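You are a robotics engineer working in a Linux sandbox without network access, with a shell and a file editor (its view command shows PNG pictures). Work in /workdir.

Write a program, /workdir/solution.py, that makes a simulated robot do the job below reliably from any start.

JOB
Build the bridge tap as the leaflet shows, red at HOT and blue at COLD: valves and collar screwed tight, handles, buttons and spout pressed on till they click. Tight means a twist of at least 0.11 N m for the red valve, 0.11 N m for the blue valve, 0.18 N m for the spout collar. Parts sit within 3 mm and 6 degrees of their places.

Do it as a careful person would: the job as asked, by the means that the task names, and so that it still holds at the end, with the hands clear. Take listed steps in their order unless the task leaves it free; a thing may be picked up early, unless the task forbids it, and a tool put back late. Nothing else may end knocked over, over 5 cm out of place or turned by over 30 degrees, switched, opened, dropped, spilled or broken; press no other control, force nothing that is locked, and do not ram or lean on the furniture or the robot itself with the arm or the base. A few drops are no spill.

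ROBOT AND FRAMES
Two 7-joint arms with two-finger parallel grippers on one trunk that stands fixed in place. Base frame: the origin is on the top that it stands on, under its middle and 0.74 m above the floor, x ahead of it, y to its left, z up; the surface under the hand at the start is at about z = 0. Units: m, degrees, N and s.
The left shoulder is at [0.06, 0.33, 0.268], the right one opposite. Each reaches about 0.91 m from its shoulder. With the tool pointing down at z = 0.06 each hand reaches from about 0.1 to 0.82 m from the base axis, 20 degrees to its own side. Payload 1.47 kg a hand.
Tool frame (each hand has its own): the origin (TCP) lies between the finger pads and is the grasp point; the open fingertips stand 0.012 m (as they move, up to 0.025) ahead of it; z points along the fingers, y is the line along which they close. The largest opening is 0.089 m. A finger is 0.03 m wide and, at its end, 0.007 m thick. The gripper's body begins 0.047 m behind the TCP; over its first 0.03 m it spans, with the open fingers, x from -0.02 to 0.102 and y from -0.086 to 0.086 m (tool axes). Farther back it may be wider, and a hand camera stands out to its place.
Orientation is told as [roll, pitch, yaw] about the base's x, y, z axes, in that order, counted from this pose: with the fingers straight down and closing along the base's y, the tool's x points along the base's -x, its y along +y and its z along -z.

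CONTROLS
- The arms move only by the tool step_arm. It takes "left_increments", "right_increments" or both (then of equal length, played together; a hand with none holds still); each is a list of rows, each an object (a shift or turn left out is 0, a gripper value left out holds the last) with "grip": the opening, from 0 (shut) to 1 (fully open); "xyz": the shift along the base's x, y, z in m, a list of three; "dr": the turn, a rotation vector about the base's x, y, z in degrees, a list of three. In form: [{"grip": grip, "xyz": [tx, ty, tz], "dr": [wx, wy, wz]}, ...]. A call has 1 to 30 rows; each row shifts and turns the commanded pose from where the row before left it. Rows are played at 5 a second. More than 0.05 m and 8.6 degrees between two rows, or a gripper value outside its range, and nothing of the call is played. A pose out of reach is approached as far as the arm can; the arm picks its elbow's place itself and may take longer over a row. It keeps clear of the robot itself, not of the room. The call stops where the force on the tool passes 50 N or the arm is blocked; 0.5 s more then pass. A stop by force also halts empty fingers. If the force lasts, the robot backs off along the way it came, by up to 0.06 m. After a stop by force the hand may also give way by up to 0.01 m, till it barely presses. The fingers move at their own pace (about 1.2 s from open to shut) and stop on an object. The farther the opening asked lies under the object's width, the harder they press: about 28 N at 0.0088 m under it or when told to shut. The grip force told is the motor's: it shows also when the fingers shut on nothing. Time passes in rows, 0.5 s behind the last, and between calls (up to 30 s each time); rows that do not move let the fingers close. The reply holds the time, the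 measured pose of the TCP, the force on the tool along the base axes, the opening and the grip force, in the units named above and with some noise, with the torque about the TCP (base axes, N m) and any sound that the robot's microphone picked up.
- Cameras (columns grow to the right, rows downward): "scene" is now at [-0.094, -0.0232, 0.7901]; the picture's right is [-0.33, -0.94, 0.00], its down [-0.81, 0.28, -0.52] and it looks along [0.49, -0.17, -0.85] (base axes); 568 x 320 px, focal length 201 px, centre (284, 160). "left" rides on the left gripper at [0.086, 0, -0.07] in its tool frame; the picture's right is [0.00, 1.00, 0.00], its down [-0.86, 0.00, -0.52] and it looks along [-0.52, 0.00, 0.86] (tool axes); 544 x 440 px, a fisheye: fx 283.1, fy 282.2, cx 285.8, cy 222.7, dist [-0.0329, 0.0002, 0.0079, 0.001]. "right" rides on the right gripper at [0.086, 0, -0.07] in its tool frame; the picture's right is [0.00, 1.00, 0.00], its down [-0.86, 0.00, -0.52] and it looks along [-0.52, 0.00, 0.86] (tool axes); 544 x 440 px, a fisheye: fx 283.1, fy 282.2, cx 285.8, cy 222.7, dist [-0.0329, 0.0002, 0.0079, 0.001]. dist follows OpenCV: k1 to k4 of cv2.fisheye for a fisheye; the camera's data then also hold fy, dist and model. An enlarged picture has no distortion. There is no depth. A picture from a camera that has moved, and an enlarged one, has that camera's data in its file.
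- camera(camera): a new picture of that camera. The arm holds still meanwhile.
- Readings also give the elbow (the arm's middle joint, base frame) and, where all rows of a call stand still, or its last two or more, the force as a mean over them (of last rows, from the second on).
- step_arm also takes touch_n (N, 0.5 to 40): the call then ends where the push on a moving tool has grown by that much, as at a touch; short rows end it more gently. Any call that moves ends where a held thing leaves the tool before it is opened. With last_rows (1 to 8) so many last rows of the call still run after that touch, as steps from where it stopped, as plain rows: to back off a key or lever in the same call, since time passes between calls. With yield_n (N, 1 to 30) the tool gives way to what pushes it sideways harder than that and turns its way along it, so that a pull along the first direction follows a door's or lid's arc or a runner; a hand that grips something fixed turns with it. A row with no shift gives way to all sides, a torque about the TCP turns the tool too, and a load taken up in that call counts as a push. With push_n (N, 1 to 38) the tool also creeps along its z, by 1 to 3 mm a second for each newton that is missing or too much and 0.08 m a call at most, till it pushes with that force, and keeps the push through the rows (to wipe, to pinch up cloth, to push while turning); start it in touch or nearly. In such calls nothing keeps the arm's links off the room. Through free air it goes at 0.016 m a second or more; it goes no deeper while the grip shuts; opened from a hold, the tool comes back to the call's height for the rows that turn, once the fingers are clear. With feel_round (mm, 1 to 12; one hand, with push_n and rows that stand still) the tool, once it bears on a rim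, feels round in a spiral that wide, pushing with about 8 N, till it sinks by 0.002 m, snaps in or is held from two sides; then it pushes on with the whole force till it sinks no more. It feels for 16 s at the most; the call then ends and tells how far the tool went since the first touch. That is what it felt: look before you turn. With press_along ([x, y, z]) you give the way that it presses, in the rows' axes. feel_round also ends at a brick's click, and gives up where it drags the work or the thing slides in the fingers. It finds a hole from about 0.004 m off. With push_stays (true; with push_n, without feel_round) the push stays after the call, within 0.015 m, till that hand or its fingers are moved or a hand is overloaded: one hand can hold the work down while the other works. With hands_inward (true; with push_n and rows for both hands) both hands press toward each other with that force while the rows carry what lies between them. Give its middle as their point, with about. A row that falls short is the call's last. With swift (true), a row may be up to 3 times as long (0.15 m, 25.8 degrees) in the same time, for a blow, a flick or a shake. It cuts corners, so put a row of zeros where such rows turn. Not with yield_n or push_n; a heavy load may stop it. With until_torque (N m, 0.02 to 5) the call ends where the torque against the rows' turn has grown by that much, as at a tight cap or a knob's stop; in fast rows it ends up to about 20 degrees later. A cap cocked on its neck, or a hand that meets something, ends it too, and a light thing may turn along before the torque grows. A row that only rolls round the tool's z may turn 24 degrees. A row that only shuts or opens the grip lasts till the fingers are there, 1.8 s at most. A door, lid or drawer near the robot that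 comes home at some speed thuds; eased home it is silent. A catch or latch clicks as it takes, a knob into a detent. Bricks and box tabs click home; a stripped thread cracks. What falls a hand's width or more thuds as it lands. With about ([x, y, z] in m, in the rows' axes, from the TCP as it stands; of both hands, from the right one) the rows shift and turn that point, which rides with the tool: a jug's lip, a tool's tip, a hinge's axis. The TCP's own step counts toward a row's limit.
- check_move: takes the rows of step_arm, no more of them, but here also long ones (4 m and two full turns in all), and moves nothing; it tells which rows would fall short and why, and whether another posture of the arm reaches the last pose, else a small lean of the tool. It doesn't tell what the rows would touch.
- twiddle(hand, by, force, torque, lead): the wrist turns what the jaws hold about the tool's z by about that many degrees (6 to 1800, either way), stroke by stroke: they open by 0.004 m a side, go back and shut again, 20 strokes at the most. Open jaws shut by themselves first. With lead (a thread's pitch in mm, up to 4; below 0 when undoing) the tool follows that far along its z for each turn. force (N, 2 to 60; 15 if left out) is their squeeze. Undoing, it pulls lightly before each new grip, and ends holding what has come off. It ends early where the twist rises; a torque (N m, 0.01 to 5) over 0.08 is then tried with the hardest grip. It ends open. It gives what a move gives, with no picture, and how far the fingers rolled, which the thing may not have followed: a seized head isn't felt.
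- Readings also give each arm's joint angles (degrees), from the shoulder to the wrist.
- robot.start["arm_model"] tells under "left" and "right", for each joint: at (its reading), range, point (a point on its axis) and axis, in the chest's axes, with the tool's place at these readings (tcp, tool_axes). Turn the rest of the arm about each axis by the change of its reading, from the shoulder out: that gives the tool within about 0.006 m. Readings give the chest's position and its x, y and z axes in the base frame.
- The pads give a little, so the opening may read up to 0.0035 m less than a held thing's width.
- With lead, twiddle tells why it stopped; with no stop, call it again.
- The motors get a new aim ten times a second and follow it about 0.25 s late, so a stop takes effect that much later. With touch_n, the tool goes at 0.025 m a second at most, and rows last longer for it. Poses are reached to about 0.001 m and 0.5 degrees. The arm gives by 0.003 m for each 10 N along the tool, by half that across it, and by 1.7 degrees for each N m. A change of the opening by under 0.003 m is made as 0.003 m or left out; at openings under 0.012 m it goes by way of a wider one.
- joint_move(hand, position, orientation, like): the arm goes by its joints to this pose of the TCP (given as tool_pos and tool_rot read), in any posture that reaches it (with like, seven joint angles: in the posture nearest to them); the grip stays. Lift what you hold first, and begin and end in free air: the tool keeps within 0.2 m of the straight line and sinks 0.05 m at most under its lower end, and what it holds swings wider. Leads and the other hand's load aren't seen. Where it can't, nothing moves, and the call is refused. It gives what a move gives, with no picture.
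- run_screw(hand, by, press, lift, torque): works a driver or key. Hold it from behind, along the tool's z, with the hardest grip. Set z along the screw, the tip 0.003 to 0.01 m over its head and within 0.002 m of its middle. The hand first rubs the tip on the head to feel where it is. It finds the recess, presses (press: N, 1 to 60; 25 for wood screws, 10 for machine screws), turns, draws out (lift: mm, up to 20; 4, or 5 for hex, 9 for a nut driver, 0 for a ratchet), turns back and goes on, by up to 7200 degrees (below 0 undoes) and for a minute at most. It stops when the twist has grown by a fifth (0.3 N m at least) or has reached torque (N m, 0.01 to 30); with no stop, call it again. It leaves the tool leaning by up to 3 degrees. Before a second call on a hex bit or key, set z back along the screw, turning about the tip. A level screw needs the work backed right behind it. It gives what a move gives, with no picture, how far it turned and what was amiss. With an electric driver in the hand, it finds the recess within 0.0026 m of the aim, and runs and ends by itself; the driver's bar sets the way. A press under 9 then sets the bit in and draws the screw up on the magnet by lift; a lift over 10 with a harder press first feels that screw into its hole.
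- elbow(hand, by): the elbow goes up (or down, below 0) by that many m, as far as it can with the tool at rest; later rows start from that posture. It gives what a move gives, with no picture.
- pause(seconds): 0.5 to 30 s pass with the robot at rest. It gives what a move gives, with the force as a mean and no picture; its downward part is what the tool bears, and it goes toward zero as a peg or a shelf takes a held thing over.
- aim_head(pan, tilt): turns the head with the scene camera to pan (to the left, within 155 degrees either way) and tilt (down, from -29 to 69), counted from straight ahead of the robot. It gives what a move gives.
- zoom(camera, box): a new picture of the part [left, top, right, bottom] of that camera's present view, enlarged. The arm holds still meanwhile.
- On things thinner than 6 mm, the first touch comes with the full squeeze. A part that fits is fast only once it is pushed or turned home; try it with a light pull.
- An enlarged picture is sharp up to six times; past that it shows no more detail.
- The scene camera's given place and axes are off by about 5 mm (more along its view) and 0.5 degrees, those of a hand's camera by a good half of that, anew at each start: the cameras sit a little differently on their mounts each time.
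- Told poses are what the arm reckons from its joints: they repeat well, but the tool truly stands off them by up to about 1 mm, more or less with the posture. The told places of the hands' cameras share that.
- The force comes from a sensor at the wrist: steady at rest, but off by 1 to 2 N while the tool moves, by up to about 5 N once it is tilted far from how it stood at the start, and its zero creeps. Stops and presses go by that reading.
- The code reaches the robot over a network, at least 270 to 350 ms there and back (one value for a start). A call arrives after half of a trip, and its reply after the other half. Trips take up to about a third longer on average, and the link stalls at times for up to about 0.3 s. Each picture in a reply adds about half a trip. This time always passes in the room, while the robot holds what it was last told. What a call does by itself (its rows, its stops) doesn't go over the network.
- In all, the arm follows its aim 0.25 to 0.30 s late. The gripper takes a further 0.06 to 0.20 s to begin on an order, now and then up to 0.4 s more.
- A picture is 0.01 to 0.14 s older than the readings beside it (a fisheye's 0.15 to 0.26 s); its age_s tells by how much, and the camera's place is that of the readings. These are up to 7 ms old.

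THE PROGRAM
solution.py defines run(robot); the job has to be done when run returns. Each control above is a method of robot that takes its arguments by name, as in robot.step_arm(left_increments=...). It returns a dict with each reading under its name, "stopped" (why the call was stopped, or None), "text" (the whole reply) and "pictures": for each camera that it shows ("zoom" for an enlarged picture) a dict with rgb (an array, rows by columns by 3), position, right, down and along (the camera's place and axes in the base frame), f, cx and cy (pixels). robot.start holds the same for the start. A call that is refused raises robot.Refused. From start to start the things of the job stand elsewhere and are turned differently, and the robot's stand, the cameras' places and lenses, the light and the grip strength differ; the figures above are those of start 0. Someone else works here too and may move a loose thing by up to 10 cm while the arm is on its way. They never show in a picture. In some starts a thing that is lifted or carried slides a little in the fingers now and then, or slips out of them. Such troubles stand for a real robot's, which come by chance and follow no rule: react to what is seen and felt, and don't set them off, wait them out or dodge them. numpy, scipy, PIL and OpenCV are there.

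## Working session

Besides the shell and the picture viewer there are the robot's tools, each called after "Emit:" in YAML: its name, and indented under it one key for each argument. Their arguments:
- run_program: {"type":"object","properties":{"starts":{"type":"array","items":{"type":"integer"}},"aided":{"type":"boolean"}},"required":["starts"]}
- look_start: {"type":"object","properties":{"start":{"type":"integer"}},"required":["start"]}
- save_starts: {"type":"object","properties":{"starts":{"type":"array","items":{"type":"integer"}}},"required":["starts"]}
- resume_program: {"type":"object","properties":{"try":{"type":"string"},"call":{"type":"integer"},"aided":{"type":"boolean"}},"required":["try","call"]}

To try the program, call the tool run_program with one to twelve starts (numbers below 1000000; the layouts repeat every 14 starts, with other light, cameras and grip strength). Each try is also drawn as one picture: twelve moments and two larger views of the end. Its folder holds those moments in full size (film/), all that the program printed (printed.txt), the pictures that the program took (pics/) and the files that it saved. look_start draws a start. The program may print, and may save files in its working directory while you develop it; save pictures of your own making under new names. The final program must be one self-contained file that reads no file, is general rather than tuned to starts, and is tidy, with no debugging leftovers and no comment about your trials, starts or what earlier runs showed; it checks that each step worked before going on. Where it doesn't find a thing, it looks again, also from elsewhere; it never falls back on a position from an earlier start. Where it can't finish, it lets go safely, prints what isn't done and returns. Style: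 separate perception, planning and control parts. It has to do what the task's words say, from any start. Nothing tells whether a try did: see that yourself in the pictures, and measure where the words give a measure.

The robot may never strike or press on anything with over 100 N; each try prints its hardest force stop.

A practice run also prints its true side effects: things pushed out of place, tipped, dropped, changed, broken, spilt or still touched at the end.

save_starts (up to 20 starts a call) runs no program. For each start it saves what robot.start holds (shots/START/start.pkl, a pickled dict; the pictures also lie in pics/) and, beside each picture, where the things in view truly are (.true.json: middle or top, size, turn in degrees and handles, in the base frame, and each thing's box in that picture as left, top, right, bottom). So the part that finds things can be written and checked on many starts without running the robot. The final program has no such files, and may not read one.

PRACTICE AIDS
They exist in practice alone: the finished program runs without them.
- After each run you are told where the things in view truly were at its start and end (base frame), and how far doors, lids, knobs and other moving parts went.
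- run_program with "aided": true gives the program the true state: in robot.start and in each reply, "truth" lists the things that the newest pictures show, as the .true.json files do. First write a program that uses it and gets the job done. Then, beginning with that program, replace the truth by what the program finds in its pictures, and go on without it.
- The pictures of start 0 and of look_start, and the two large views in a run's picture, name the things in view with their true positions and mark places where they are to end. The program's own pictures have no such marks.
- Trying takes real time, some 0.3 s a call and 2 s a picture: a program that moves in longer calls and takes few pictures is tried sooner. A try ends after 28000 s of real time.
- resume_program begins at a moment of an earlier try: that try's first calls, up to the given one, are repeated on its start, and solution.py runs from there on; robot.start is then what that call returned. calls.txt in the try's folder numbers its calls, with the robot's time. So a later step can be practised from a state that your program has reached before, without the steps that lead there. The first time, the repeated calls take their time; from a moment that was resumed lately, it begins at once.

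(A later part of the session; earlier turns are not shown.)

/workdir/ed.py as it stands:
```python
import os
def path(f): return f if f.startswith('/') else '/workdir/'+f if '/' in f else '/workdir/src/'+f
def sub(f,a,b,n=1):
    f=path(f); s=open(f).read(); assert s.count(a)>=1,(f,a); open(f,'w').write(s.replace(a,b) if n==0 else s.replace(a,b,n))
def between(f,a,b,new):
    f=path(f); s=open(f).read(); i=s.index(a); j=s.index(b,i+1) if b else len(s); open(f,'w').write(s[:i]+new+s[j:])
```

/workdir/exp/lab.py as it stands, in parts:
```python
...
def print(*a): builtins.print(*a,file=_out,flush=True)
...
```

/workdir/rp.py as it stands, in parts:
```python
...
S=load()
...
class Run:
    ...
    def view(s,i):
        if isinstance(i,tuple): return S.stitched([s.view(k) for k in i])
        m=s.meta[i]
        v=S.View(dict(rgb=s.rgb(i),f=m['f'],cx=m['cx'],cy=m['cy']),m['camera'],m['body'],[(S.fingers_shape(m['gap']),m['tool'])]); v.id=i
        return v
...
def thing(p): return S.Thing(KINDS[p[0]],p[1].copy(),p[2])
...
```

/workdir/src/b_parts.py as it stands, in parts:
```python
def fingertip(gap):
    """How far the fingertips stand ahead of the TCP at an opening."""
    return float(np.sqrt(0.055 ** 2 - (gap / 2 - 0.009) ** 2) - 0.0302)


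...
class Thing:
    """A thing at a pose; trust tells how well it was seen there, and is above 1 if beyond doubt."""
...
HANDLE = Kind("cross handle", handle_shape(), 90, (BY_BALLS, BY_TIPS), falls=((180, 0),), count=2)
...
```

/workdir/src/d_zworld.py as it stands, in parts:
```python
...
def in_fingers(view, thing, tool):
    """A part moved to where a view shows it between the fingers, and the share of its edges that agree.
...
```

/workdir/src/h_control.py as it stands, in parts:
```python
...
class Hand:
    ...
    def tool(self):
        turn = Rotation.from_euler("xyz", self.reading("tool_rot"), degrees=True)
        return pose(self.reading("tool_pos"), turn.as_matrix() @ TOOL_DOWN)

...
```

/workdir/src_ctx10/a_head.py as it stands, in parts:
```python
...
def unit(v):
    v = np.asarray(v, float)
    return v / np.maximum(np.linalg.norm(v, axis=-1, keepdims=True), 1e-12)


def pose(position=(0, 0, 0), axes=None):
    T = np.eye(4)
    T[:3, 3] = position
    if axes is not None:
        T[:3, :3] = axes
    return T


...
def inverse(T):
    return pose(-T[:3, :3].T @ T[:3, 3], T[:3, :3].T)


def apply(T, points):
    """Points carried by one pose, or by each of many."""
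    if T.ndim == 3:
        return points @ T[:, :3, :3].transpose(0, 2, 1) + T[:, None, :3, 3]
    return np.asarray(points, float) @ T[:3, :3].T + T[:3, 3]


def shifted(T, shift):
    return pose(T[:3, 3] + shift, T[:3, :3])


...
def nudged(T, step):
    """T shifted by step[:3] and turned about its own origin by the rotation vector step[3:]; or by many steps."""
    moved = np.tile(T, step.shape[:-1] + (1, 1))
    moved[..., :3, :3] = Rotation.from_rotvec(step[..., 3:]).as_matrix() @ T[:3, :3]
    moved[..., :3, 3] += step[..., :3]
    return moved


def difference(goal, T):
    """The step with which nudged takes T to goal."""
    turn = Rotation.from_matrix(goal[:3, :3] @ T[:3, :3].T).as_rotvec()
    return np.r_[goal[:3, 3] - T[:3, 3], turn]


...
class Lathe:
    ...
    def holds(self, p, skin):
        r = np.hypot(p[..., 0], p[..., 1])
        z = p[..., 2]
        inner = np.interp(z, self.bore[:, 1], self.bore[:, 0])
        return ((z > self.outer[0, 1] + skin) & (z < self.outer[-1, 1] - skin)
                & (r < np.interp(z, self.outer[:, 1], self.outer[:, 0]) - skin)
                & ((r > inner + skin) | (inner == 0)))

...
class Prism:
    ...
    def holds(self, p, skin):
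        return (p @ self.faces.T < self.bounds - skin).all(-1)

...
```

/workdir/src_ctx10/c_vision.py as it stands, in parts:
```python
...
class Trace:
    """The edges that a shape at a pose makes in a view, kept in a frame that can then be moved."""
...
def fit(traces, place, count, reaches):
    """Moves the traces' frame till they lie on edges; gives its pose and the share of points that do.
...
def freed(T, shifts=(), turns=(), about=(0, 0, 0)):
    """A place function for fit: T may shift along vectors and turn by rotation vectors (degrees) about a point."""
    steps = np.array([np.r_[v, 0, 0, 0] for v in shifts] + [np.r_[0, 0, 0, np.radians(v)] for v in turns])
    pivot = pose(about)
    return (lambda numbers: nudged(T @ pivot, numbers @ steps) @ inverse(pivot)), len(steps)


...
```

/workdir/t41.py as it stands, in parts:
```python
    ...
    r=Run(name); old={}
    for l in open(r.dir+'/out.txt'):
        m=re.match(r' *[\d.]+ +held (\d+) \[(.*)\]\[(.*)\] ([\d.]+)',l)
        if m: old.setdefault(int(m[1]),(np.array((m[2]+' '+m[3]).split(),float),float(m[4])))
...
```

```bash
cd /workdir && export OMP_NUM_THREADS=1 OPENBLAS_NUM_THREADS=1 && python3 - <<'E'
from ed import *
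between('d_zworld.py','def in_fingers','class World:','''def in_fingers(view, thing, tool):
    """A part moved to where a view shows it between the fingers, and the share of its edges that agree.

    It has most likely kept its pose, but it may have slid and swung about the pads, and rolled a little.
    """
    kind, shape, (x, y, z), guesses = thing.kind, thing.kind.shape, tool[:3, :3].T, []
    pads = pose(apply(tool, (0, 0, fingertip(kind.holds[0].width) - 0.01)))
    slides = np.array(list(itertools.product(range(-6, 7), range(-8, 9), range(-1, 2)))) * (0.0015, 0.0015, 0.06)
    motions = nudged(pads, np.c_[slides[:, :2] @ (x, z), np.outer(slides[:, 2], y)]) @ inverse(pads)

    def fitted(T):
        turns = [y * 3, x * (2 if kind is HANDLE else 0.7), z * 0.7] + [T[:3, 2] * 10] * (kind.period == 60)
        for reaches in ((0.002, 0.0012), (0.0012, 0.0008, 0.0005)):
            trace = Trace(view, shape, T)
            place = freed(T, (x * 0.002, y * 0.0005, z * 0.002), turns, apply(inverse(T), pads[:3, 3]))
            T, share = fit([trace], *place, reaches)
        step = difference(T @ pose(shape.middle), thing.place @ pose(shape.middle))
        unlikely = 0.003 * min(np.degrees(np.linalg.norm(step[3:])), 25) + 4 * min(np.linalg.norm(step[:3]), 0.012)
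        return trace.support(T, 0.0004).mean() + 0.3 * share - unlikely if len(trace) else 0.0, share, T

    for swing, roll in itertools.product(range(-60, 61, 10), (0, -6, 6, -12, 12) if kind is HANDLE else (0,)):
        T = nudged(pads, np.r_[0, 0, 0, np.radians(swing * y + roll * x)]) @ inverse(pads) @ thing.place
        trace, unlikely = Trace(view, shape, T, most=120), 0.003 * min(np.hypot(swing, roll), 25)
        if len(trace) >= 20:
            support = trace.support(motions @ T, 0.0006).mean(1) - np.linalg.norm(slides * (6, 6, 0.1), axis=1)
            guesses.append((support.max() - unlikely, motions[support.argmax()] @ T))
    starts = [thing.place] + [T for _, T in sorted(guesses, key=lambda guess: -guess[0])[:4]]
    best = max(map(fitted, starts), key=lambda found: found[0])
    sight = unit(pads[:3, 3] - view.eye)
    deeper = [fitted(shifted(best[2], sight * depth)) for depth in (-0.0025, 0.0025)]
    _, share, T = max([best, *deeper], key=lambda found: found[0])
    return Thing(kind, T), share


''')
E
./mk.sh; cat > t43.py <<'E'
from rp import *
import time
np.set_printoptions(precision=0,suppress=True)
n=0;t0=time.time(); A=[]
for name in sys.argv[1:]:
    r=Run(name); old={}
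    for l in open(r.dir+'/out.txt'):
        m=re.match(r' *[\d.]+ +held (\d+) \[(.*)\]\[(.*)\] ([\d.]+)',l)
        if m: old.setdefault(int(m[1]),(np.array((m[2]+' '+m[3]).split(),float),float(m[4])))
    for e in r.events:
        if e['kind']!='held': continue
        v=r.view(e['view']); tool=v.screens[0][1]; th=thing(e['thing']); new,sh=S.in_fingers(v,th,tool); n+=1
        d=S.difference(S.inverse(tool)@new.place,S.inverse(tool)@th.place)*np.repeat((1000,57.3),3); o,osh=old[e['view']]; A.append((osh,sh))
        if sh<osh-0.06: print(name[-2:],e['view'],th.kind.name[-6:],np.round(o).astype(int).tolist(),osh,'->',np.round(d).astype(int).tolist(),'%.2f'%sh,flush=True)
print(n,time.time()-t0,'%.3f %.3f'%tuple(np.mean(A,0)))
E
(python3 t43.py 030_start32 030_start36 030_start33 > o1.txt &  python3 t43.py 030_start41 030_start40 030_start35 030_start34 > o2.txt; wait); cat o1.txt o2.txt
```

```text
32 41 shroud [1, 0, -1, 0, 0, 0] 0.78 -> [1, 0, -1, 0, 0, 0] 0.72
32 42 shroud [0, 0, 0, 0, 0, 0] 0.81 -> [-1, 0, 1, 0, 0, 0] 0.71
32 43 shroud [0, 0, 0, 0, 0, 0] 0.83 -> [0, 0, 1, 0, 0, 0] 0.73
32 49 shroud [1, 0, -1, 0, -1, 0] 0.83 -> [1, 0, -1, 0, 0, 0] 0.70
32 50 shroud [0, 0, 0, 0, 0, 0] 0.75 -> [0, 0, -1, 0, 0, 0] 0.65
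32 51 shroud [0, 0, 0, 0, 0, 0] 0.71 -> [0, 0, 0, 0, 0, 0] 0.64
36 59 shroud [-1, 0, 0, 0, -1, 0] 0.78 -> [-1, 0, 0, 0, -1, 0] 0.70
36 60 shroud [0, 0, 0, 0, 0, 0] 0.84 -> [0, 0, 0, 0, 0, 0] 0.76
36 61 shroud [0, 0, 0, 0, 0, 0] 0.83 -> [0, 0, 0, 0, 0, 0] 0.75
36 66 shroud [0, 0, 0, 0, 0, 0] 0.75 -> [0, 0, 0, 0, 0, 0] 0.66
36 67 shroud [0, 0, 0, 0, 0, 0] 0.68 -> [0, 0, 1, 0, 3, 0] 0.61
33 33 shroud [-1, 0, 0, 0, 0, 0] 0.82 -> [-1, 0, 0, 0, 0, 0] 0.73
33 35 shroud [0, 0, 0, 0, 0, 0] 0.8 -> [0, 0, 0, 0, 0, 0] 0.73
33 36 shroud [0, 0, 0, 0, 0, 0] 0.79 -> [0, 0, 0, 0, 0, 0] 0.71
33 63 shroud [2, 0, -7, 0, -20, 0] 0.85 -> [1, 0, -7, 0, -22, 0] 0.77
33 65 shroud [3, 0, -1, 0, -4, 0] 0.85 -> [3, 0, -1, 0, -4, 0] 0.76
189 134.37175107002258 0.695 0.757
41 48 shroud [0, 0, 0, 0, 0, 0] 0.82 -> [0, 0, 0, 0, 0, 0] 0.74
41 49 shroud [0, 0, 0, 0, 0, 0] 0.82 -> [0, 0, 0, 0, 0, 0] 0.74
35 44 shroud [1, 0, -1, 0, 0, 0] 0.83 -> [1, 0, 0, 0, 1, 0] 0.77
35 45 shroud [0, 0, 0, 0, 0, 0] 0.85 -> [0, 0, 0, 0, 0, 0] 0.76
35 46 shroud [0, 0, 0, 0, 0, 0] 0.87 -> [0, 0, 0, 0, 0, 0] 0.77
34 44 shroud [0, 0, 0, 0, 0, 0] 0.72 -> [0, 0, 0, 0, 0, 0] 0.62
34 45 shroud [0, 0, 0, 0, 0, 0] 0.8 -> [0, 0, 0, 0, 0, 0] 0.73
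34 50 shroud [0, 0, 0, 0, 0, 0] 0.81 -> [0, 0, 0, 0, 0, 0] 0.72
34 51 shroud [0, 0, 0, 0, 0, 0] 0.81 -> [0, 0, 0, 0, 0, 0] 0.73
34 52 shroud [0, 0, 0, 0, 0, 0] 0.82 -> [0, 0, 0, 0, 0, 0] 0.73
171 118.2825095653534 0.754 0.787
```

```bash
cd /workdir && cat src/g_grasp.py src/f_plan.py
```

```text
HOVER = 0.05
OVERSHOOT = 0.0015


def shows_spigot(grasps):
    """At which grasps of the spout the hand's camera sees the spigot."""
    spigot = UP * 0.012
    local = np.einsum("ni,nij->nj", spigot - grasps[:, :3, 3], grasps[:, :3, :3])
    ahead = unit(local - MOUNT[:3, 3]) @ MOUNT[:3, 2] > np.cos(np.radians(38))
    return (ahead & ~blocked(MOUNT[:3, 3], local, hand_cover(BY_PIPE.width))
            & ~blocked(spigot, apply(grasps, MOUNT[None, :3, 3])[:, 0], cover_of(SPOUT.shape, np.eye(4))))


@functools.lru_cache(maxsize=None)
def grasps_of(hold, fine):
    """Tool poses in a part's frame, their costs, and for each the number of its direction."""
    tip, line, found = fingertip(hold.width), hold.line, []
    anchors = line[12::12] if hold is BY_PIPE else line.mean(0, keepdims=True)
    depths = (2.5, 4, 6, 8.5, 12, 16) if fine else (4, 6, 8.5, 12, 16, 22)
    across, tilts = range(-15, 16, 3) if fine else (0, -6, 6, -11, 11), range(-165, 181, 15)
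    if hold is BY_BALLS:
        depths, across, tilts = (6.5, 8.5), (0,), (0, -10, 10, 170, 180, 190)
    offsets = np.array([(x * MM, 0, depth * MM - tip) for depth in depths for x in across])
    frames = hold.frames or about_axis(*range(0, 360, 6 if fine else 20))
    for way, (frame, tilt) in enumerate(itertools.product(frames, tilts)):
        axes = frame @ TOOL_DOWN @ spin((0, 1, 0), tilt)
        places = (anchors[:, None] + offsets @ axes.T).reshape(-1, 3)
        x, y, z = np.moveaxis((line - places[:, None]) @ axes, 2, 0)
        on = (np.abs(x) < 0.0135) & (np.abs(y) < hold.width / 2 + 0.001) & (z < tip - 0.002) & (z > tip - 0.036)
        count = np.maximum(on.sum(1), 1)
        edge = np.maximum((z * on).sum(1) / count - tip + 0.008, 0) + 0.3 * np.abs((x * on).sum(1)) / count
        costs = 1 - np.minimum(count, 24) / min(len(line), 24) + 60 * edge + 2 * np.tile(offsets[:, 2] + tip, len(anchors))
        poses = np.tile(pose(axes=axes), (len(places), 1, 1))
        poses[:, :3, 3] = places
        if hold is BY_PIPE:
            costs += 6 * ~shows_spigot(poses)
        good = on.sum(1) >= hold.cover
        found.append((poses[good], costs[good], np.full(good.sum(), way)))
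    return [np.concatenate(column) for column in zip(*found)]


def backed(tool, distance):
    """A pose on the way by which the open hand comes to a grasp and withdraws from it."""
    return shifted(tool, distance * unit(UP - tool[:3, 2]))


def pickable(thing, hold, fine):
    """The grasps of a thing that come from above, with their costs and directions."""
    grasps, costs, ways = grasps_of(hold, fine)
    tools = thing.place @ grasps
    slopes = np.abs(tools[:, 2, :3])
    lowest = tools[:, 2, 3] - slopes @ (0.012, hold.width / 2 + 0.008, fingertip(hold.width))
    good = (tools[:, 2, 2] < -0.45) & (slopes[:, 1] < (0.75 if fine and thing.place[2, 2] < 0.7 else 0.3)) & (lowest > 0)
    return grasps[good], (costs + 2.5 * (1 + tools[:, 2, 2]) + 4 * slopes[:, 1])[good], ways[good]


def tightness(space, tools, standoff):
    """The cost of how near the gripper comes to things at these grasps and on its way to them and away."""
    costs, ways = np.zeros(len(tools)), unit(UP - tools[:, :3, 2])
    for shifts in [ways * distance for distance in np.linspace(0, standoff, round(standoff / 0.02) + 1)] + [UP * 0.025]:
        free, moved = np.isfinite(costs), tools.copy()
        moved[:, :3, 3] += shifts
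        if free.any():
            room = space.hand_clearance(moved[free])
            costs[free] = np.maximum(costs[free], np.where(room > 0, 300 * np.maximum(0.004 - room, 0), np.inf))
    return costs


def pick_chain(tool, kind):
    return [backed(tool, kind.standoff), tool, raised(tool, HOVER)]


def place_chain(tool, kind, rise):
    return [raised(tool, rise), raised(tool, rise / 2), tool, backed(tool, kind.standoff)]


@dataclass
class Transfer:
    """A way to take a thing and put it elsewhere: the grasp, the posture to begin from, the opening and the goals."""
    cost: float = np.inf
    hold: Hold = None
    grasp: np.ndarray = None
    posture: np.ndarray = None
    gap: float = 0.0
    goals: np.ndarray = None


def lean_costs(goals, grasps):
    """For each goal and grasp, the cost of holding the tool other than pointing down; it may not point up."""
    slope = goals[:, 2, :3] @ grasps[:, :3, 2].T
    return np.where(slope < 0.1, 1 + slope, np.inf)


def plan_placing(space, now, kind, grasp, goals, rise):
    """Of the goals for a held part, the best one, the posture above it and the cost."""
    leans = lean_costs(goals, grasp[None])[:, 0]
    goals = goals[leans < leans.min() + 0.02]
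    goals = goals[space.hand_clearance(goals @ grasp) > 0] if len(goals) else goals
    for batch in (goals[k::1 + len(goals) // 10] for k in range(min(len(goals), 1 + len(goals) // 10))):
        postures, costs = space.postures([place_chain(T @ grasp, kind, rise) for T in batch], now)
        if np.isfinite(costs).any():
            return batch[costs.argmin()], postures[costs.argmin()], costs.min()
    return None, None, np.inf


def plan_transfer(space, laden, now, thing, hold, goals, rise, fine):
    """A good way for an arm to take a thing to one of some poses; laden is its free space once it has the thing."""
    best, tried = Transfer(), 0
    grasps, costs, ways = pickable(thing, hold, fine)
    if len(grasps) == 0 or len(goals) == 0:
        return best
    costs = costs + lean_costs(goals, grasps).min(0)
    costs[~space.within_reach(thing.place @ grasps)] = np.inf
    lowest = {way: costs[ways == way].min() for way in np.unique(ways[np.isfinite(costs)])}
    queue = sorted(lowest, key=lowest.get)
    for batch in (queue[k:k + 18] for k in range(0, len(queue), 18)):
        if lowest[batch[0]] + 1 > best.cost or tried >= 12:
            break
        index = np.flatnonzero(np.isin(ways, batch))
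        costs[index] += tightness(space, thing.place @ grasps[index], thing.kind.standoff)
        index = index[np.argsort(costs[index])][:np.isfinite(costs[index]).sum()]
        leaders = index[np.unique(ways[index], return_index=True)[1]]
        postures, efforts = space.postures([pick_chain(thing.place @ grasps[i], thing.kind) for i in leaders], now)
        for k in np.argsort(costs[leaders] + efforts)[:np.isfinite(efforts).sum()]:
            if costs[leaders[k]] + efforts[k] + 0.6 > best.cost or tried >= (3 if best.hold else 12):
                break
            fitting = (i for i in index[ways[index] == ways[leaders[k]]]
                       if laden.hand_clearance(goals[lean_costs(goals, grasps[[i]])[:, 0].argsort()[:24]] @ grasps[i]).max() > 0)
            i = next(fitting, None)
            if i is not None:
                tried += 1
                total = costs[i] + efforts[k] + plan_placing(laden, postures[k], thing.kind, grasps[i], goals, rise)[2]
                if total < best.cost:
                    best = Transfer(total, hold, grasps[i], postures[k], space.gap, goals)
    return best


def alike(kind, T):
    """The poses in which a part does as well as in this one."""
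    return np.array([T @ turned(UP, turn) for turn in range(0, 360, kind.period if kind.period > 60 else 20)])


def free_spots(table, obstacles, near, feet, avoid, count=5):
    """Places on the table with room around them: close to a point, far from the robot's feet, not at one to avoid."""
    cells = table.cells(0.02)
    cells = cells[(table.inside(cells) > 0.1) & (np.linalg.norm((cells - avoid)[:, :2], axis=1) > 0.03)]
    room = obstacles.clearance(np.c_[cells + UP * 0.02, np.zeros(len(cells))], 0.09)
    cramped = np.maximum(0.28 - cdist(cells[:, :2], feet[:, :2]), 0).sum(1)
    costs, spots = np.linalg.norm(cells - near, axis=1) + 4 * (0.09 - room) + 2 * cramped, []
    costs[room < 0.045] = np.inf
    while len(spots) < count and np.isfinite(costs).any():
        spots.append(cells[costs.argmin()])
        costs[np.linalg.norm(cells - spots[-1], axis=1) < 0.1] = np.inf
    return spots


def poses_at(shape, spots, turns, height=0.0005):
    """Poses in which a shape is just over the table at these spots, turned in these ways and about the vertical."""
    axes = [spin(UP, yaw) @ R for R in turns for yaw in range(0, 360, 45)]
    return np.array([settled(shape, pose(spot - R @ shape.middle, R), height) for spot in spots for R in axes])


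def put_downs(kind, spots, height=0.0005):
    """Sets of poses in which a part may be let go on the table at these spots, the most useful first.

    A part that is let go on an edge tips over from there, onto its foot or its side.
    """
    def tilted(tilt):
        return [(tilt, roll) for roll in range(30 * (kind.period == 60), 360 if tilt % 180 else 1, kind.period or 20)]

    tilts = (0, 30, 60, 75, 180) if kind is HANDLE else (0, 30, 90, 105, 180) if kind.falls else (90,)
    for option in [kind.falls] if kind is SPOUT else map(tilted, tilts):
        yield poses_at(kind.shape, spots, [spin((0, 1, 0), tilt) @ spin(UP, roll) for tilt, roll in option], height)


def plan_drag(thing, obstacles, table):
    """For a thing that cannot be gripped where it is: its top, and the shifts that draw it clear, the best first."""
    points = apply(thing.place, thing.kind.shape.skin[0])
    upper = points[points[:, 2] > points[:, 2].max() - 0.001]
    top = np.r_[np.median(upper[:, :2], axis=0), upper[:, 2].max()]
    shifts = np.array([0.035 * level(way) for way in range(0, 360, 15)])
    spheres = np.pad(points[::3] + np.linspace(0, shifts, 8)[:, :, None], ((0, 0), (0, 0), (0, 0), (0, 1)))
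    room = obstacles.clearance(spheres, 0.3).min(2)
    gains = room.mean(0) + 0.3 * np.minimum(table.inside(top + shifts), 0.15)
    return top, shifts[np.argsort(-gains)[:6]]


def from_above(T, height, gap):
    """The tool pointing down the axis of a thing at T, with its fingertips at a height above the foot."""
    return T @ pose(UP * (height + fingertip(gap)), TOOL_DOWN)


def leant(place, leans, turns):
    """Axes of a tool over a thing at a pose: turned about its own z, and leant about the thing's y."""
    return [place[:3, :3] @ spin((0, 1, 0), lean) @ spin(UP, turn) @ TOOL_DOWN for lean in leans for turn in turns]


def touching(point, axes):
    """The pose of a tool with these axes whose shut fingertips touch a point from above."""
    tips = fingers_shape(0.0).cloud @ axes.T
    return pose(point - tips[tips[:, 2] < tips[:, 2].min() + 0.0002].mean(0), axes)


def plan_strokes(space, now, grips, standoff):
    """For turning a part by the last joint from one of these grips: the cost, the posture to begin from and the stroke."""
    postures, costs = space.postures([[raised(T, standoff), T] for T in grips], now, steady=True)
    for stroke in (240, 120, 60):
        for i in np.argsort(costs)[:np.isfinite(costs).sum()]:
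            low = space.arm.solve(grips[i], postures[[i]])[0][0]
            sweep = np.outer(np.linspace(-stroke / 2, stroke / 2, stroke // 10 + 1), np.eye(7)[6]) * space.arm.roll
            if abs(low[6]) + stroke / 2 < 152 and space.clearance(np.vstack([low + sweep, postures[[i]] + sweep[0]])).min() > 0:
                return costs[i] + 240 / stroke, postures[i] + sweep[0], stroke
    return np.inf, None, 0


class Space:
    """The free space of one arm while the other stands still. Clearances are net of safety margins.

    Elbow and hand stay above floor, for as long as it is not known what stands on the table.
    """

    def __init__(self, arm, other, blocks, gap, load=None, floor=-1.0):
        self.arm, self.obstacles, self.other, self.floor = arm, Obstacles(blocks + MAST.blocks), other, floor
        self.gap, self.hand = gap, hand_cover(gap) if load is None else np.vstack([hand_cover(gap), load])
        self.hand_margin = np.where(self.hand[:, 2] > -0.035, 0.001, 0.004)
        self.link = np.r_[arm.link, np.full(len(self.hand), 7)]
        self.cover = np.vstack([arm.cover, np.c_[apply(arm.home, self.hand[:, :3]), self.hand[:, 3]]])
        self.margin = np.r_[np.full(len(arm.link), 0.01), self.hand_margin]
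        self.bulky = (self.cover[:, 3] > 0.009) | (np.arange(len(self.link)) % 4 == 0)

    def hand_clearance(self, tools):
        """The clearance of the gripper alone at these tool poses."""
        fixed, rooms = np.vstack([self.other, self.arm.cover[self.arm.link == 0]]), []
        for batch in np.array_split(tools, 1 + len(tools) // 200):
            spheres = carried(self.hand, batch)
            rooms.append(np.minimum((self.obstacles.clearance(spheres) - self.hand_margin).min(1),
                                    between(spheres[:, self.bulky[len(self.arm.link):]], fixed) - OWN_MARGIN))
        return np.concatenate(rooms)

    def within_reach(self, tools):
        return np.linalg.norm(tools[..., :3, 3] - 0.25 * tools[..., :3, 2] - self.arm.shoulder, axis=-1) < 0.76

    def clearance(self, Q):
        spheres = place_cover(self.arm.frames(Q), self.cover, self.link)
        moving = self.link >= 2
        least = (self.obstacles.clearance(spheres[:, moving]) - self.margin[moving]).min(1)
        least = np.minimum(least, between(spheres[:, moving & self.bulky], self.other) - OWN_MARGIN)
        least = np.minimum(least, (spheres[..., 2] - spheres[..., 3])[:, self.link >= 3].min(1) - self.floor)
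        for outer, inner in ((7, (0, 1, 2, 3, 4)), (6, (0, 1, 2)), (5, (0, 1)), (4, (0,))):
            a, b = spheres[:, (self.link == outer) & self.bulky], spheres[:, np.isin(self.link, inner)]
            least = np.minimum(least, between(a, b) - (OWN_MARGIN if outer >= 6 else 0.005))
        return least

    def narrowest(self, a, b, floor):
        """The least clearance on the joints' straight way between two postures, or one that is under a floor."""
        way, least = np.linspace(a, b, 2 + int(np.abs(b - a) @ JOINT_SWEEP / 0.02)), np.inf
        for k in range(min(3, len(way))):
            if least >= floor:
                least = min(least, self.clearance(way[k::3]).min())
        return least

    def stepping_stones(self, start, goal):
        """Postures that are likely to help on a way: both ends lifted or drawn back, and poised ones between them."""
        ends, stones = np.array([start, goal]), []
        for end, T in zip(ends, self.arm.tool(ends)):
            inward = unit((self.arm.shoulder - T[:3, 3]) * (1, 1, 0))
            shifts = [UP * (height - T[2, 3]) for height in (0.15, 0.25, 0.35, 0.45) if height > T[2, 3]]
            shifts += [UP * 0.05, -0.05 * T[:3, 2], 0.1 * (UP - T[:3, 2]), 0.08 * (UP + inward)]
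            postures, reached = self.arm.solve(np.array([shifted(T, shift) for shift in shifts]), [end] * len(shifts))
            stones += list(postures[reached])
        hubs = self.arm.poised(np.linspace(self.arm.bearing(start), self.arm.bearing(goal), 5))
        hubs[..., 6] = np.linspace(start[6], goal[6], 5)
        return np.vstack([*stones, *hubs, np.linspace(start, goal, 5)[1:-1]])

    def route(self, start, goal, rng):
        """Postures from start to goal between which the joints can go straight, or None.

        The way is the shortest through a net of postures. Till the net holds one, it is widened at random
        and less clearance is asked for.
        """
        nodes, new, tested = np.array([start, goal]), self.stepping_stones(start, goal), {}
        for spread, wish in ((0.05, 15), (0.08, 15), (0.04, 8), (0.12, 8), (0.03, 2), (0.08, 2), (0.2, 2), (0.1, 2)):
            nodes = np.vstack([nodes, new[(self.arm.slack(new) > 3) & (self.clearance(new) > 0)]])
            way = self.shortest(nodes, wish * MM, tested)
            if way is not None:
                return way
            parents = np.r_[(0, 1) * 8, rng.integers(len(nodes), size=20)]
            new = nodes[parents] + rng.normal(0, spread, (len(parents), 7)) / JOINT_SWEEP
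        return None

    def shortest(self, nodes, wish, tested):
        """The shortest way from the first node to the second, low links counting for more.

        It keeps as clear as is wished, or as its ends are. tested keeps the clearances of links between nodes.
        """
        low, rooms = 30 * np.maximum(0.16 - self.arm.tool(nodes)[:, 2, 3], 0), self.clearance(nodes)
        lengths = 0.1 + cdist(nodes * JOINT_SWEEP, nodes * JOINT_SWEEP, "cityblock") * (1 + np.maximum.outer(low, low))
        tightest = np.minimum.outer(rooms, rooms)
        lengths[tightest < min(wish, *rooms[:2])] = np.inf
        need = np.minimum(wish, tightest - 0.002)
        for _ in range(120):
            for a, b in (link for link, room in tested.items() if room < need[link]):
                lengths[a, b] = lengths[b, a] = np.inf
            onward, way = dijkstra(lengths, indices=1, return_predecessors=True)[1], [0]
            if onward[0] < 0:
                break
            while way[-1] != 1:
                way.append(onward[way[-1]])
            for link in zip(way, way[1:]):
                if link not in tested:
                    tested[link] = self.narrowest(*nodes[list(link)], min(need[link], 0.002))
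                if tested[link] < need[link]:
                    break
            else:
                return nodes[way]
        return None

    def postures(self, chains, now, steady=False):
        """For chains of tool poses (n x m x 4 x 4), the best posture to begin each with, and its cost.

        With steady, the last joint is to be near the middle of its range.
        """
        chains = np.asarray(chains)
        costs, best = np.full(len(chains), np.inf), np.zeros((len(chains), 7))
        live = np.flatnonzero(self.within_reach(chains).all(1)) if len(chains) else []
        if len(live):
            live = live[self.hand_clearance(chains[live].reshape(-1, 4, 4)).reshape(len(live), -1).min(1) > 0]
        if len(live) == 0:
            return best, costs
        seeds = [np.vstack([now, self.arm.seeds(chains[i, 0])]) for i in live]
        owner = np.repeat(live, len(seeds[0]))
        Q, good = self.arm.solve(chains[owner, 0], np.vstack(seeds), rounds=24, ease=0.3)
        track, owner = Q[good, None], owner[good]
        for k in range(1, chains.shape[1]):
            Q, good = self.arm.solve(chains[owner, k], track[:, -1], rounds=8)
            good &= np.abs(Q - track[:, -1])[:, :6].max(1) < 35
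            track, owner = np.concatenate([track, Q[:, None]], 1)[good], owner[good]
        good = self.arm.slack(track).min(1) > 6
        track, owner = track[good], owner[good]
        cost = self.arm.strain(track.reshape(-1, 7)).reshape(track.shape[:2]).mean(1)
        cost += np.abs(track[:, 0] - now) @ JOINT_SWEEP * 0.25 + steady * np.abs(track[:, 0, 6]) / 60
        while (cost < costs[owner] - 0.1).any():
            order = np.argsort(cost)
            order = order[cost[order] < costs[owner[order]] - 0.1]
            next_ = order[np.unique(owner[order], return_index=True)[1]]
            room = self.clearance(track[next_].reshape(-1, 7)).reshape(len(next_), -1)
            total = cost[next_] + np.where(room > 0, 20 * np.maximum(0.015 - room, 0), np.inf).mean(1)
            better = total < costs[owner[next_]]
            best[owner[next_[better]]], costs[owner[next_[better]]] = track[next_[better], 0], total[better]
            for i in next_:
                cost[(owner == owner[i]) & (np.abs(track[:, 0] - track[i, 0]).max(1) < 8)] = np.inf
        return best, costs
```

Emit:
run_program:
  starts: [30,37,40,31,48,52]

```text
start 30: the program ran to its end; ended at 1517 s after 832 calls; force stops 0; side effects: none; picture: runs/031_start30/film.png
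truly, at the start (base frame, m): valve shroud middle [0.189, -0.573, 0.016], turned 59.0 degrees; valve shroud middle [0.388, -0.446, 0.016], turned 158.0 degrees; nylon bush middle [0.188, -0.452, 0.013], turned 63.0 degrees; red valve middle [0.12, 0.01, 0.012], turned -49.0 degrees; cross handle middle [0.203, 0.194, 0.011], turned 30.0 degrees; red index button middle [0.396, -0.056, 0.008], turned 78.0 degrees; blue valve middle [0.18, 0.077, 0.012], turned 78.0 degrees; cross handle middle [0.382, 0.032, 0.011], turned 180.0 degrees; blue index button middle [0.28, -0.018, 0.008], turned -91.0 degrees; spout collar middle [0.307, -0.354, 0.013], turned -40.0 degrees; swan neck spout middle [0.32, -0.667, 0.092], turned 29.0 degrees; leaflet middle [0.57, -0.151, 0.133], turned -92.0 degrees; spout block middle [0.309, -0.648, 0.02], turned 29.0 degrees; valve block middle [0.202, 0.006, 0.01], turned -100.0 degrees
truly, at the end (base frame, m): valve shroud middle [0.231, -0.34, 0.131], turned -121.0 degrees; valve shroud middle [0.23, -0.16, 0.131], turned 145.0 degrees; nylon bush middle [0.231, -0.25, 0.127], turned -159.0 degrees; red valve middle [0.23, -0.16, 0.128], turned -99.0 degrees; cross handle middle [0.23, -0.16, 0.161], turned 0.0 degrees; red index button middle [0.23, -0.16, 0.175], turned 41.0 degrees; blue valve middle [0.23, -0.34, 0.128], turned 120.0 degrees; cross handle middle [0.23, -0.34, 0.161], turned 0.0 degrees; blue index button middle [0.23, -0.34, 0.175], turned 9.0 degrees; spout collar middle [0.23, -0.25, 0.132], turned 22.0 degrees; swan neck spout middle [0.181, -0.248, 0.199], turned -92.0 degrees; valve block middle [0.202, 0.006, 0.01], turned -100.0 degrees
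The tap is built.

start 37: the program ran to its end; ended at 4203 s after 2043 calls; force stops 0; side effects: none; picture: runs/031_start37/film.png
truly, at the start (base frame, m): valve shroud middle [0.421, -0.497, 0.016], turned 9.0 degrees; valve shroud middle [0.09, -0.718, 0.016], turned 24.0 degrees; nylon bush middle [0.117, -0.629, 0.013], turned 83.0 degrees; red valve middle [0.161, -0.067, 0.014], turned -154.0 degrees; cross handle middle [0.221, 0.141, 0.011], turned -136.0 degrees; red index button middle [0.32, -0.152, 0.008], turned -61.0 degrees; blue valve middle [0.218, 0.003, 0.012], turned 15.0 degrees; cross handle middle [0.371, 0.081, 0.011], turned 64.0 degrees; blue index button middle [0.313, -0.004, 0.008], turned -74.0 degrees; spout collar middle [0.183, -0.48, 0.013], turned 55.0 degrees; swan neck spout middle [0.359, -0.621, 0.092], turned -34.0 degrees; leaflet middle [0.57, -0.216, 0.133], turned -109.0 degrees; valve block middle [0.18, -0.017, 0.01], turned -66.0 degrees
truly, at the end (base frame, m): valve shroud middle [0.23, -0.16, 0.131], turned -11.0 degrees; valve shroud middle [0.231, -0.34, 0.131], turned 151.0 degrees; nylon bush middle [0.231, -0.25, 0.127], turned 65.0 degrees; red valve middle [0.23, -0.16, 0.128], turned -98.0 degrees; cross handle middle [0.23, -0.16, 0.161], turned 180.0 degrees; red index button middle [0.23, -0.16, 0.175], turned -69.0 degrees; blue valve middle [0.23, -0.34, 0.128], turned -60.0 degrees; cross handle middle [0.23, -0.34, 0.161], turned 180.0 degrees; blue index button middle [0.23, -0.34, 0.175], turned 114.0 degrees; spout collar middle [0.23, -0.25, 0.133], turned 156.0 degrees; swan neck spout middle [0.359, -0.621, 0.092], turned -34.0 degrees; spout block middle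 [0.372, -0.603, 0.02], turned -34.0 degrees
Stopped because the swan neck spout was not found. Not done: swan neck spout.

start 40: the program ran to its end; ended at 1532 s after 843 calls; force stops 0; side effects: none; picture: runs/031_start40/film.png
truly, at the start (base frame, m): valve shroud middle [0.116, -0.194, 0.016], turned 114.0 degrees; valve shroud middle [0.069, -0.529, 0.016], turned -103.0 degrees; nylon bush middle [0.122, -0.593, 0.013], turned -84.0 degrees; red valve middle [0.237, -0.079, 0.012], turned -109.0 degrees; cross handle middle [0.153, 0.192, 0.011], turned -176.0 degrees; red index button middle [0.313, -0.226, 0.008], turned -17.0 degrees; blue valve middle [0.144, 0.047, 0.012], turned 167.0 degrees; cross handle middle [0.356, 0.119, 0.011], turned -104.0 degrees; blue index button middle [0.279, 0.005, 0.008], turned -102.0 degrees; spout collar middle [0.377, -0.463, 0.013], turned -82.0 degrees; swan neck spout middle [0.388, -0.631, 0.092], turned 23.0 degrees; valve block middle [0.2, 0.0, 0.01], turned -90.0 degrees; spout block middle [0.38, -0.61, 0.02], turned 23.0 degrees; leaflet middle [0.559, -0.264, 0.133], turned -91.0 degrees
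truly, at the end (base frame, m): valve shroud middle [0.23, -0.339, 0.131], turned 28.0 degrees; valve shroud middle [0.23, -0.16, 0.131], turned 156.0 degrees; nylon bush middle [0.231, -0.25, 0.127], turned -26.0 degrees; red valve middle [0.23, -0.16, 0.128], turned -40.0 degrees; cross handle middle [0.23, -0.34, 0.161], turned -178.0 degrees; red index button middle [0.23, -0.16, 0.175], turned -34.0 degrees; blue valve middle [0.23, -0.34, 0.128], turned -60.0 degrees; cross handle middle [0.23, -0.16, 0.161], turned -90.0 degrees; blue index button middle [0.23, -0.34, 0.175], turned 3.0 degrees; spout collar middle [0.23, -0.25, 0.132], turned -99.0 degrees; swan neck spout middle [0.181, -0.25, 0.199], turned -90.0 degrees; leaflet middle [0.559, -0.264, 0.133], turned -91.0 degrees; valve block middle [0.2, 0.0, 0.01], turned -90.0 degrees
The tap is built.

start 31: the program ran to its end; ended at 1451 s after 816 calls; force stops 0; side effects: none; picture: runs/031_start31/film.png
truly, at the start (base frame, m): valve shroud middle [0.39, -0.142, 0.016], turned -138.0 degrees; valve shroud middle [0.599, -0.341, 0.016], turned 57.0 degrees; nylon bush middle [0.421, -0.445, 0.013], turned -55.0 degrees; red valve middle [0.223, -0.179, 0.012], turned 111.0 degrees; cross handle middle [0.028, -0.208, 0.011], turned 84.0 degrees; red index button middle [0.314, -0.072, 0.008], turned -61.0 degrees; blue valve middle [0.141, -0.056, 0.012], turned 37.0 degrees; cross handle middle [0.171, 0.032, 0.011], turned 55.0 degrees; blue index button middle [0.213, -0.066, 0.008], turned 149.0 degrees; spout collar middle [0.52, -0.412, 0.013], turned -120.0 degrees; swan neck spout middle [0.618, -0.562, 0.092], turned 23.0 degrees; leaflet middle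 [0.575, -0.031, 0.133], turned -28.0 degrees; spout block middle [0.609, -0.542, 0.02], turned 23.0 degrees; valve block middle [0.133, -0.108, 0.01], turned -32.0 degrees
truly, at the end (base frame, m): valve shroud middle [0.276, -0.233, 0.131], turned -153.0 degrees; valve shroud middle [0.403, -0.361, 0.131], turned 41.0 degrees; red valve middle [0.276, -0.233, 0.128], turned 4.0 degrees; cross handle middle [0.276, -0.233, 0.161], turned -45.0 degrees; red index button middle [0.276, -0.233, 0.175], turned -57.0 degrees; blue valve middle [0.403, -0.361, 0.128], turned 139.0 degrees; cross handle middle [0.403, -0.361, 0.161], turned -45.0 degrees; blue index button middle [0.403, -0.361, 0.175], turned 94.0 degrees; spout collar middle [0.339, -0.297, 0.133], turned -130.0 degrees; swan neck spout middle [0.303, -0.331, 0.199], turned -47.0 degrees
The tap is built.

start 48: the program ran to its end; ended at 1222 s after 690 calls; force stops 0; side effects: none; picture: runs/031_start48/film.png
truly, at the start (base frame, m): valve shroud middle [0.207, -0.257, 0.016], turned -38.0 degrees; valve shroud middle [0.351, -0.069, 0.016], turned 45.0 degrees; nylon bush middle [0.253, -0.468, 0.013], turned 16.0 degrees; red valve middle [0.08, 0.135, 0.012], turned 32.0 degrees; cross handle middle [0.209, 0.378, 0.011], turned 112.0 degrees; red index button middle [0.322, 0.192, 0.008], turned 164.0 degrees; blue valve middle [0.053, 0.221, 0.012], turned -68.0 degrees; cross handle middle [0.35, 0.389, 0.011], turned 128.0 degrees; blue index button middle [0.353, 0.233, 0.008], turned -3.0 degrees; spout collar middle [0.323, -0.227, 0.013], turned 165.0 degrees; swan neck spout middle [0.384, -0.395, 0.092], turned 37.0 degrees; leaflet middle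 [0.502, 0.052, 0.133], turned -87.0 degrees; spout block middle [0.371, -0.377, 0.02], turned 37.0 degrees
truly, at the end (base frame, m): valve shroud middle [0.231, 0.04, 0.131], turned 102.0 degrees; valve shroud middle [0.231, -0.14, 0.131], turned 25.0 degrees; nylon bush middle [0.23, -0.05, 0.127], turned 35.0 degrees; red valve middle [0.23, 0.04, 0.128], turned -119.0 degrees; cross handle middle [0.23, -0.14, 0.161], turned -90.0 degrees; red index button middle [0.23, 0.04, 0.175], turned -176.0 degrees; blue valve middle [0.23, -0.14, 0.128], turned -35.0 degrees; cross handle middle [0.23, 0.04, 0.161], turned 90.0 degrees; blue index button middle [0.23, -0.14, 0.175], turned 16.0 degrees; spout collar middle [0.23, -0.05, 0.133], turned 148.0 degrees; swan neck spout middle [0.181, -0.049, 0.199], turned -91.0 degrees
The tap is built.

start 52: the program ran to its end; ended at 1177 s after 669 calls; force stops 0; side effects: none; picture: runs/031_start52/film.png
truly, at the start (base frame, m): valve shroud middle [0.161, -0.06, 0.016], turned 126.0 degrees; valve shroud middle [0.346, -0.181, 0.016], turned -164.0 degrees; nylon bush middle [0.155, -0.212, 0.013], turned -19.0 degrees; red valve middle [0.141, 0.142, 0.012], turned -26.0 degrees; cross handle middle [0.29, 0.396, 0.011], turned 110.0 degrees; red index button middle [0.141, 0.004, 0.008], turned 96.0 degrees; blue valve middle [0.275, 0.291, 0.012], turned 28.0 degrees; cross handle middle [0.407, 0.347, 0.011], turned 66.0 degrees; blue index button middle [0.354, 0.252, 0.008], turned -123.0 degrees; spout collar middle [0.199, -0.324, 0.013], turned -38.0 degrees; swan neck spout middle [0.356, -0.465, 0.092], turned 14.0 degrees; leaflet middle [0.556, -0.026, 0.133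], turned -101.0 degrees; valve block middle [0.259, 0.223, 0.01], turned -67.0 degrees
truly, at the end (base frame, m): valve shroud middle [0.23, -0.141, 0.131], turned 66.0 degrees; valve shroud middle [0.229, 0.04, 0.131], turned -144.0 degrees; nylon bush middle [0.23, -0.05, 0.127], turned -38.0 degrees; red valve middle [0.23, 0.04, 0.128], turned -138.0 degrees; cross handle middle [0.23, 0.04, 0.161], turned 0.0 degrees; red index button middle [0.23, 0.04, 0.175], turned 116.0 degrees; blue valve middle [0.23, -0.14, 0.128], turned -65.0 degrees; cross handle middle [0.23, -0.14, 0.161], turned 0.0 degrees; blue index button middle [0.23, -0.14, 0.175], turned -177.0 degrees; spout collar middle [0.23, -0.05, 0.133], turned -93.0 degrees; swan neck spout middle [0.181, -0.05, 0.199], turned -90.0 degrees
The tap is built.
```

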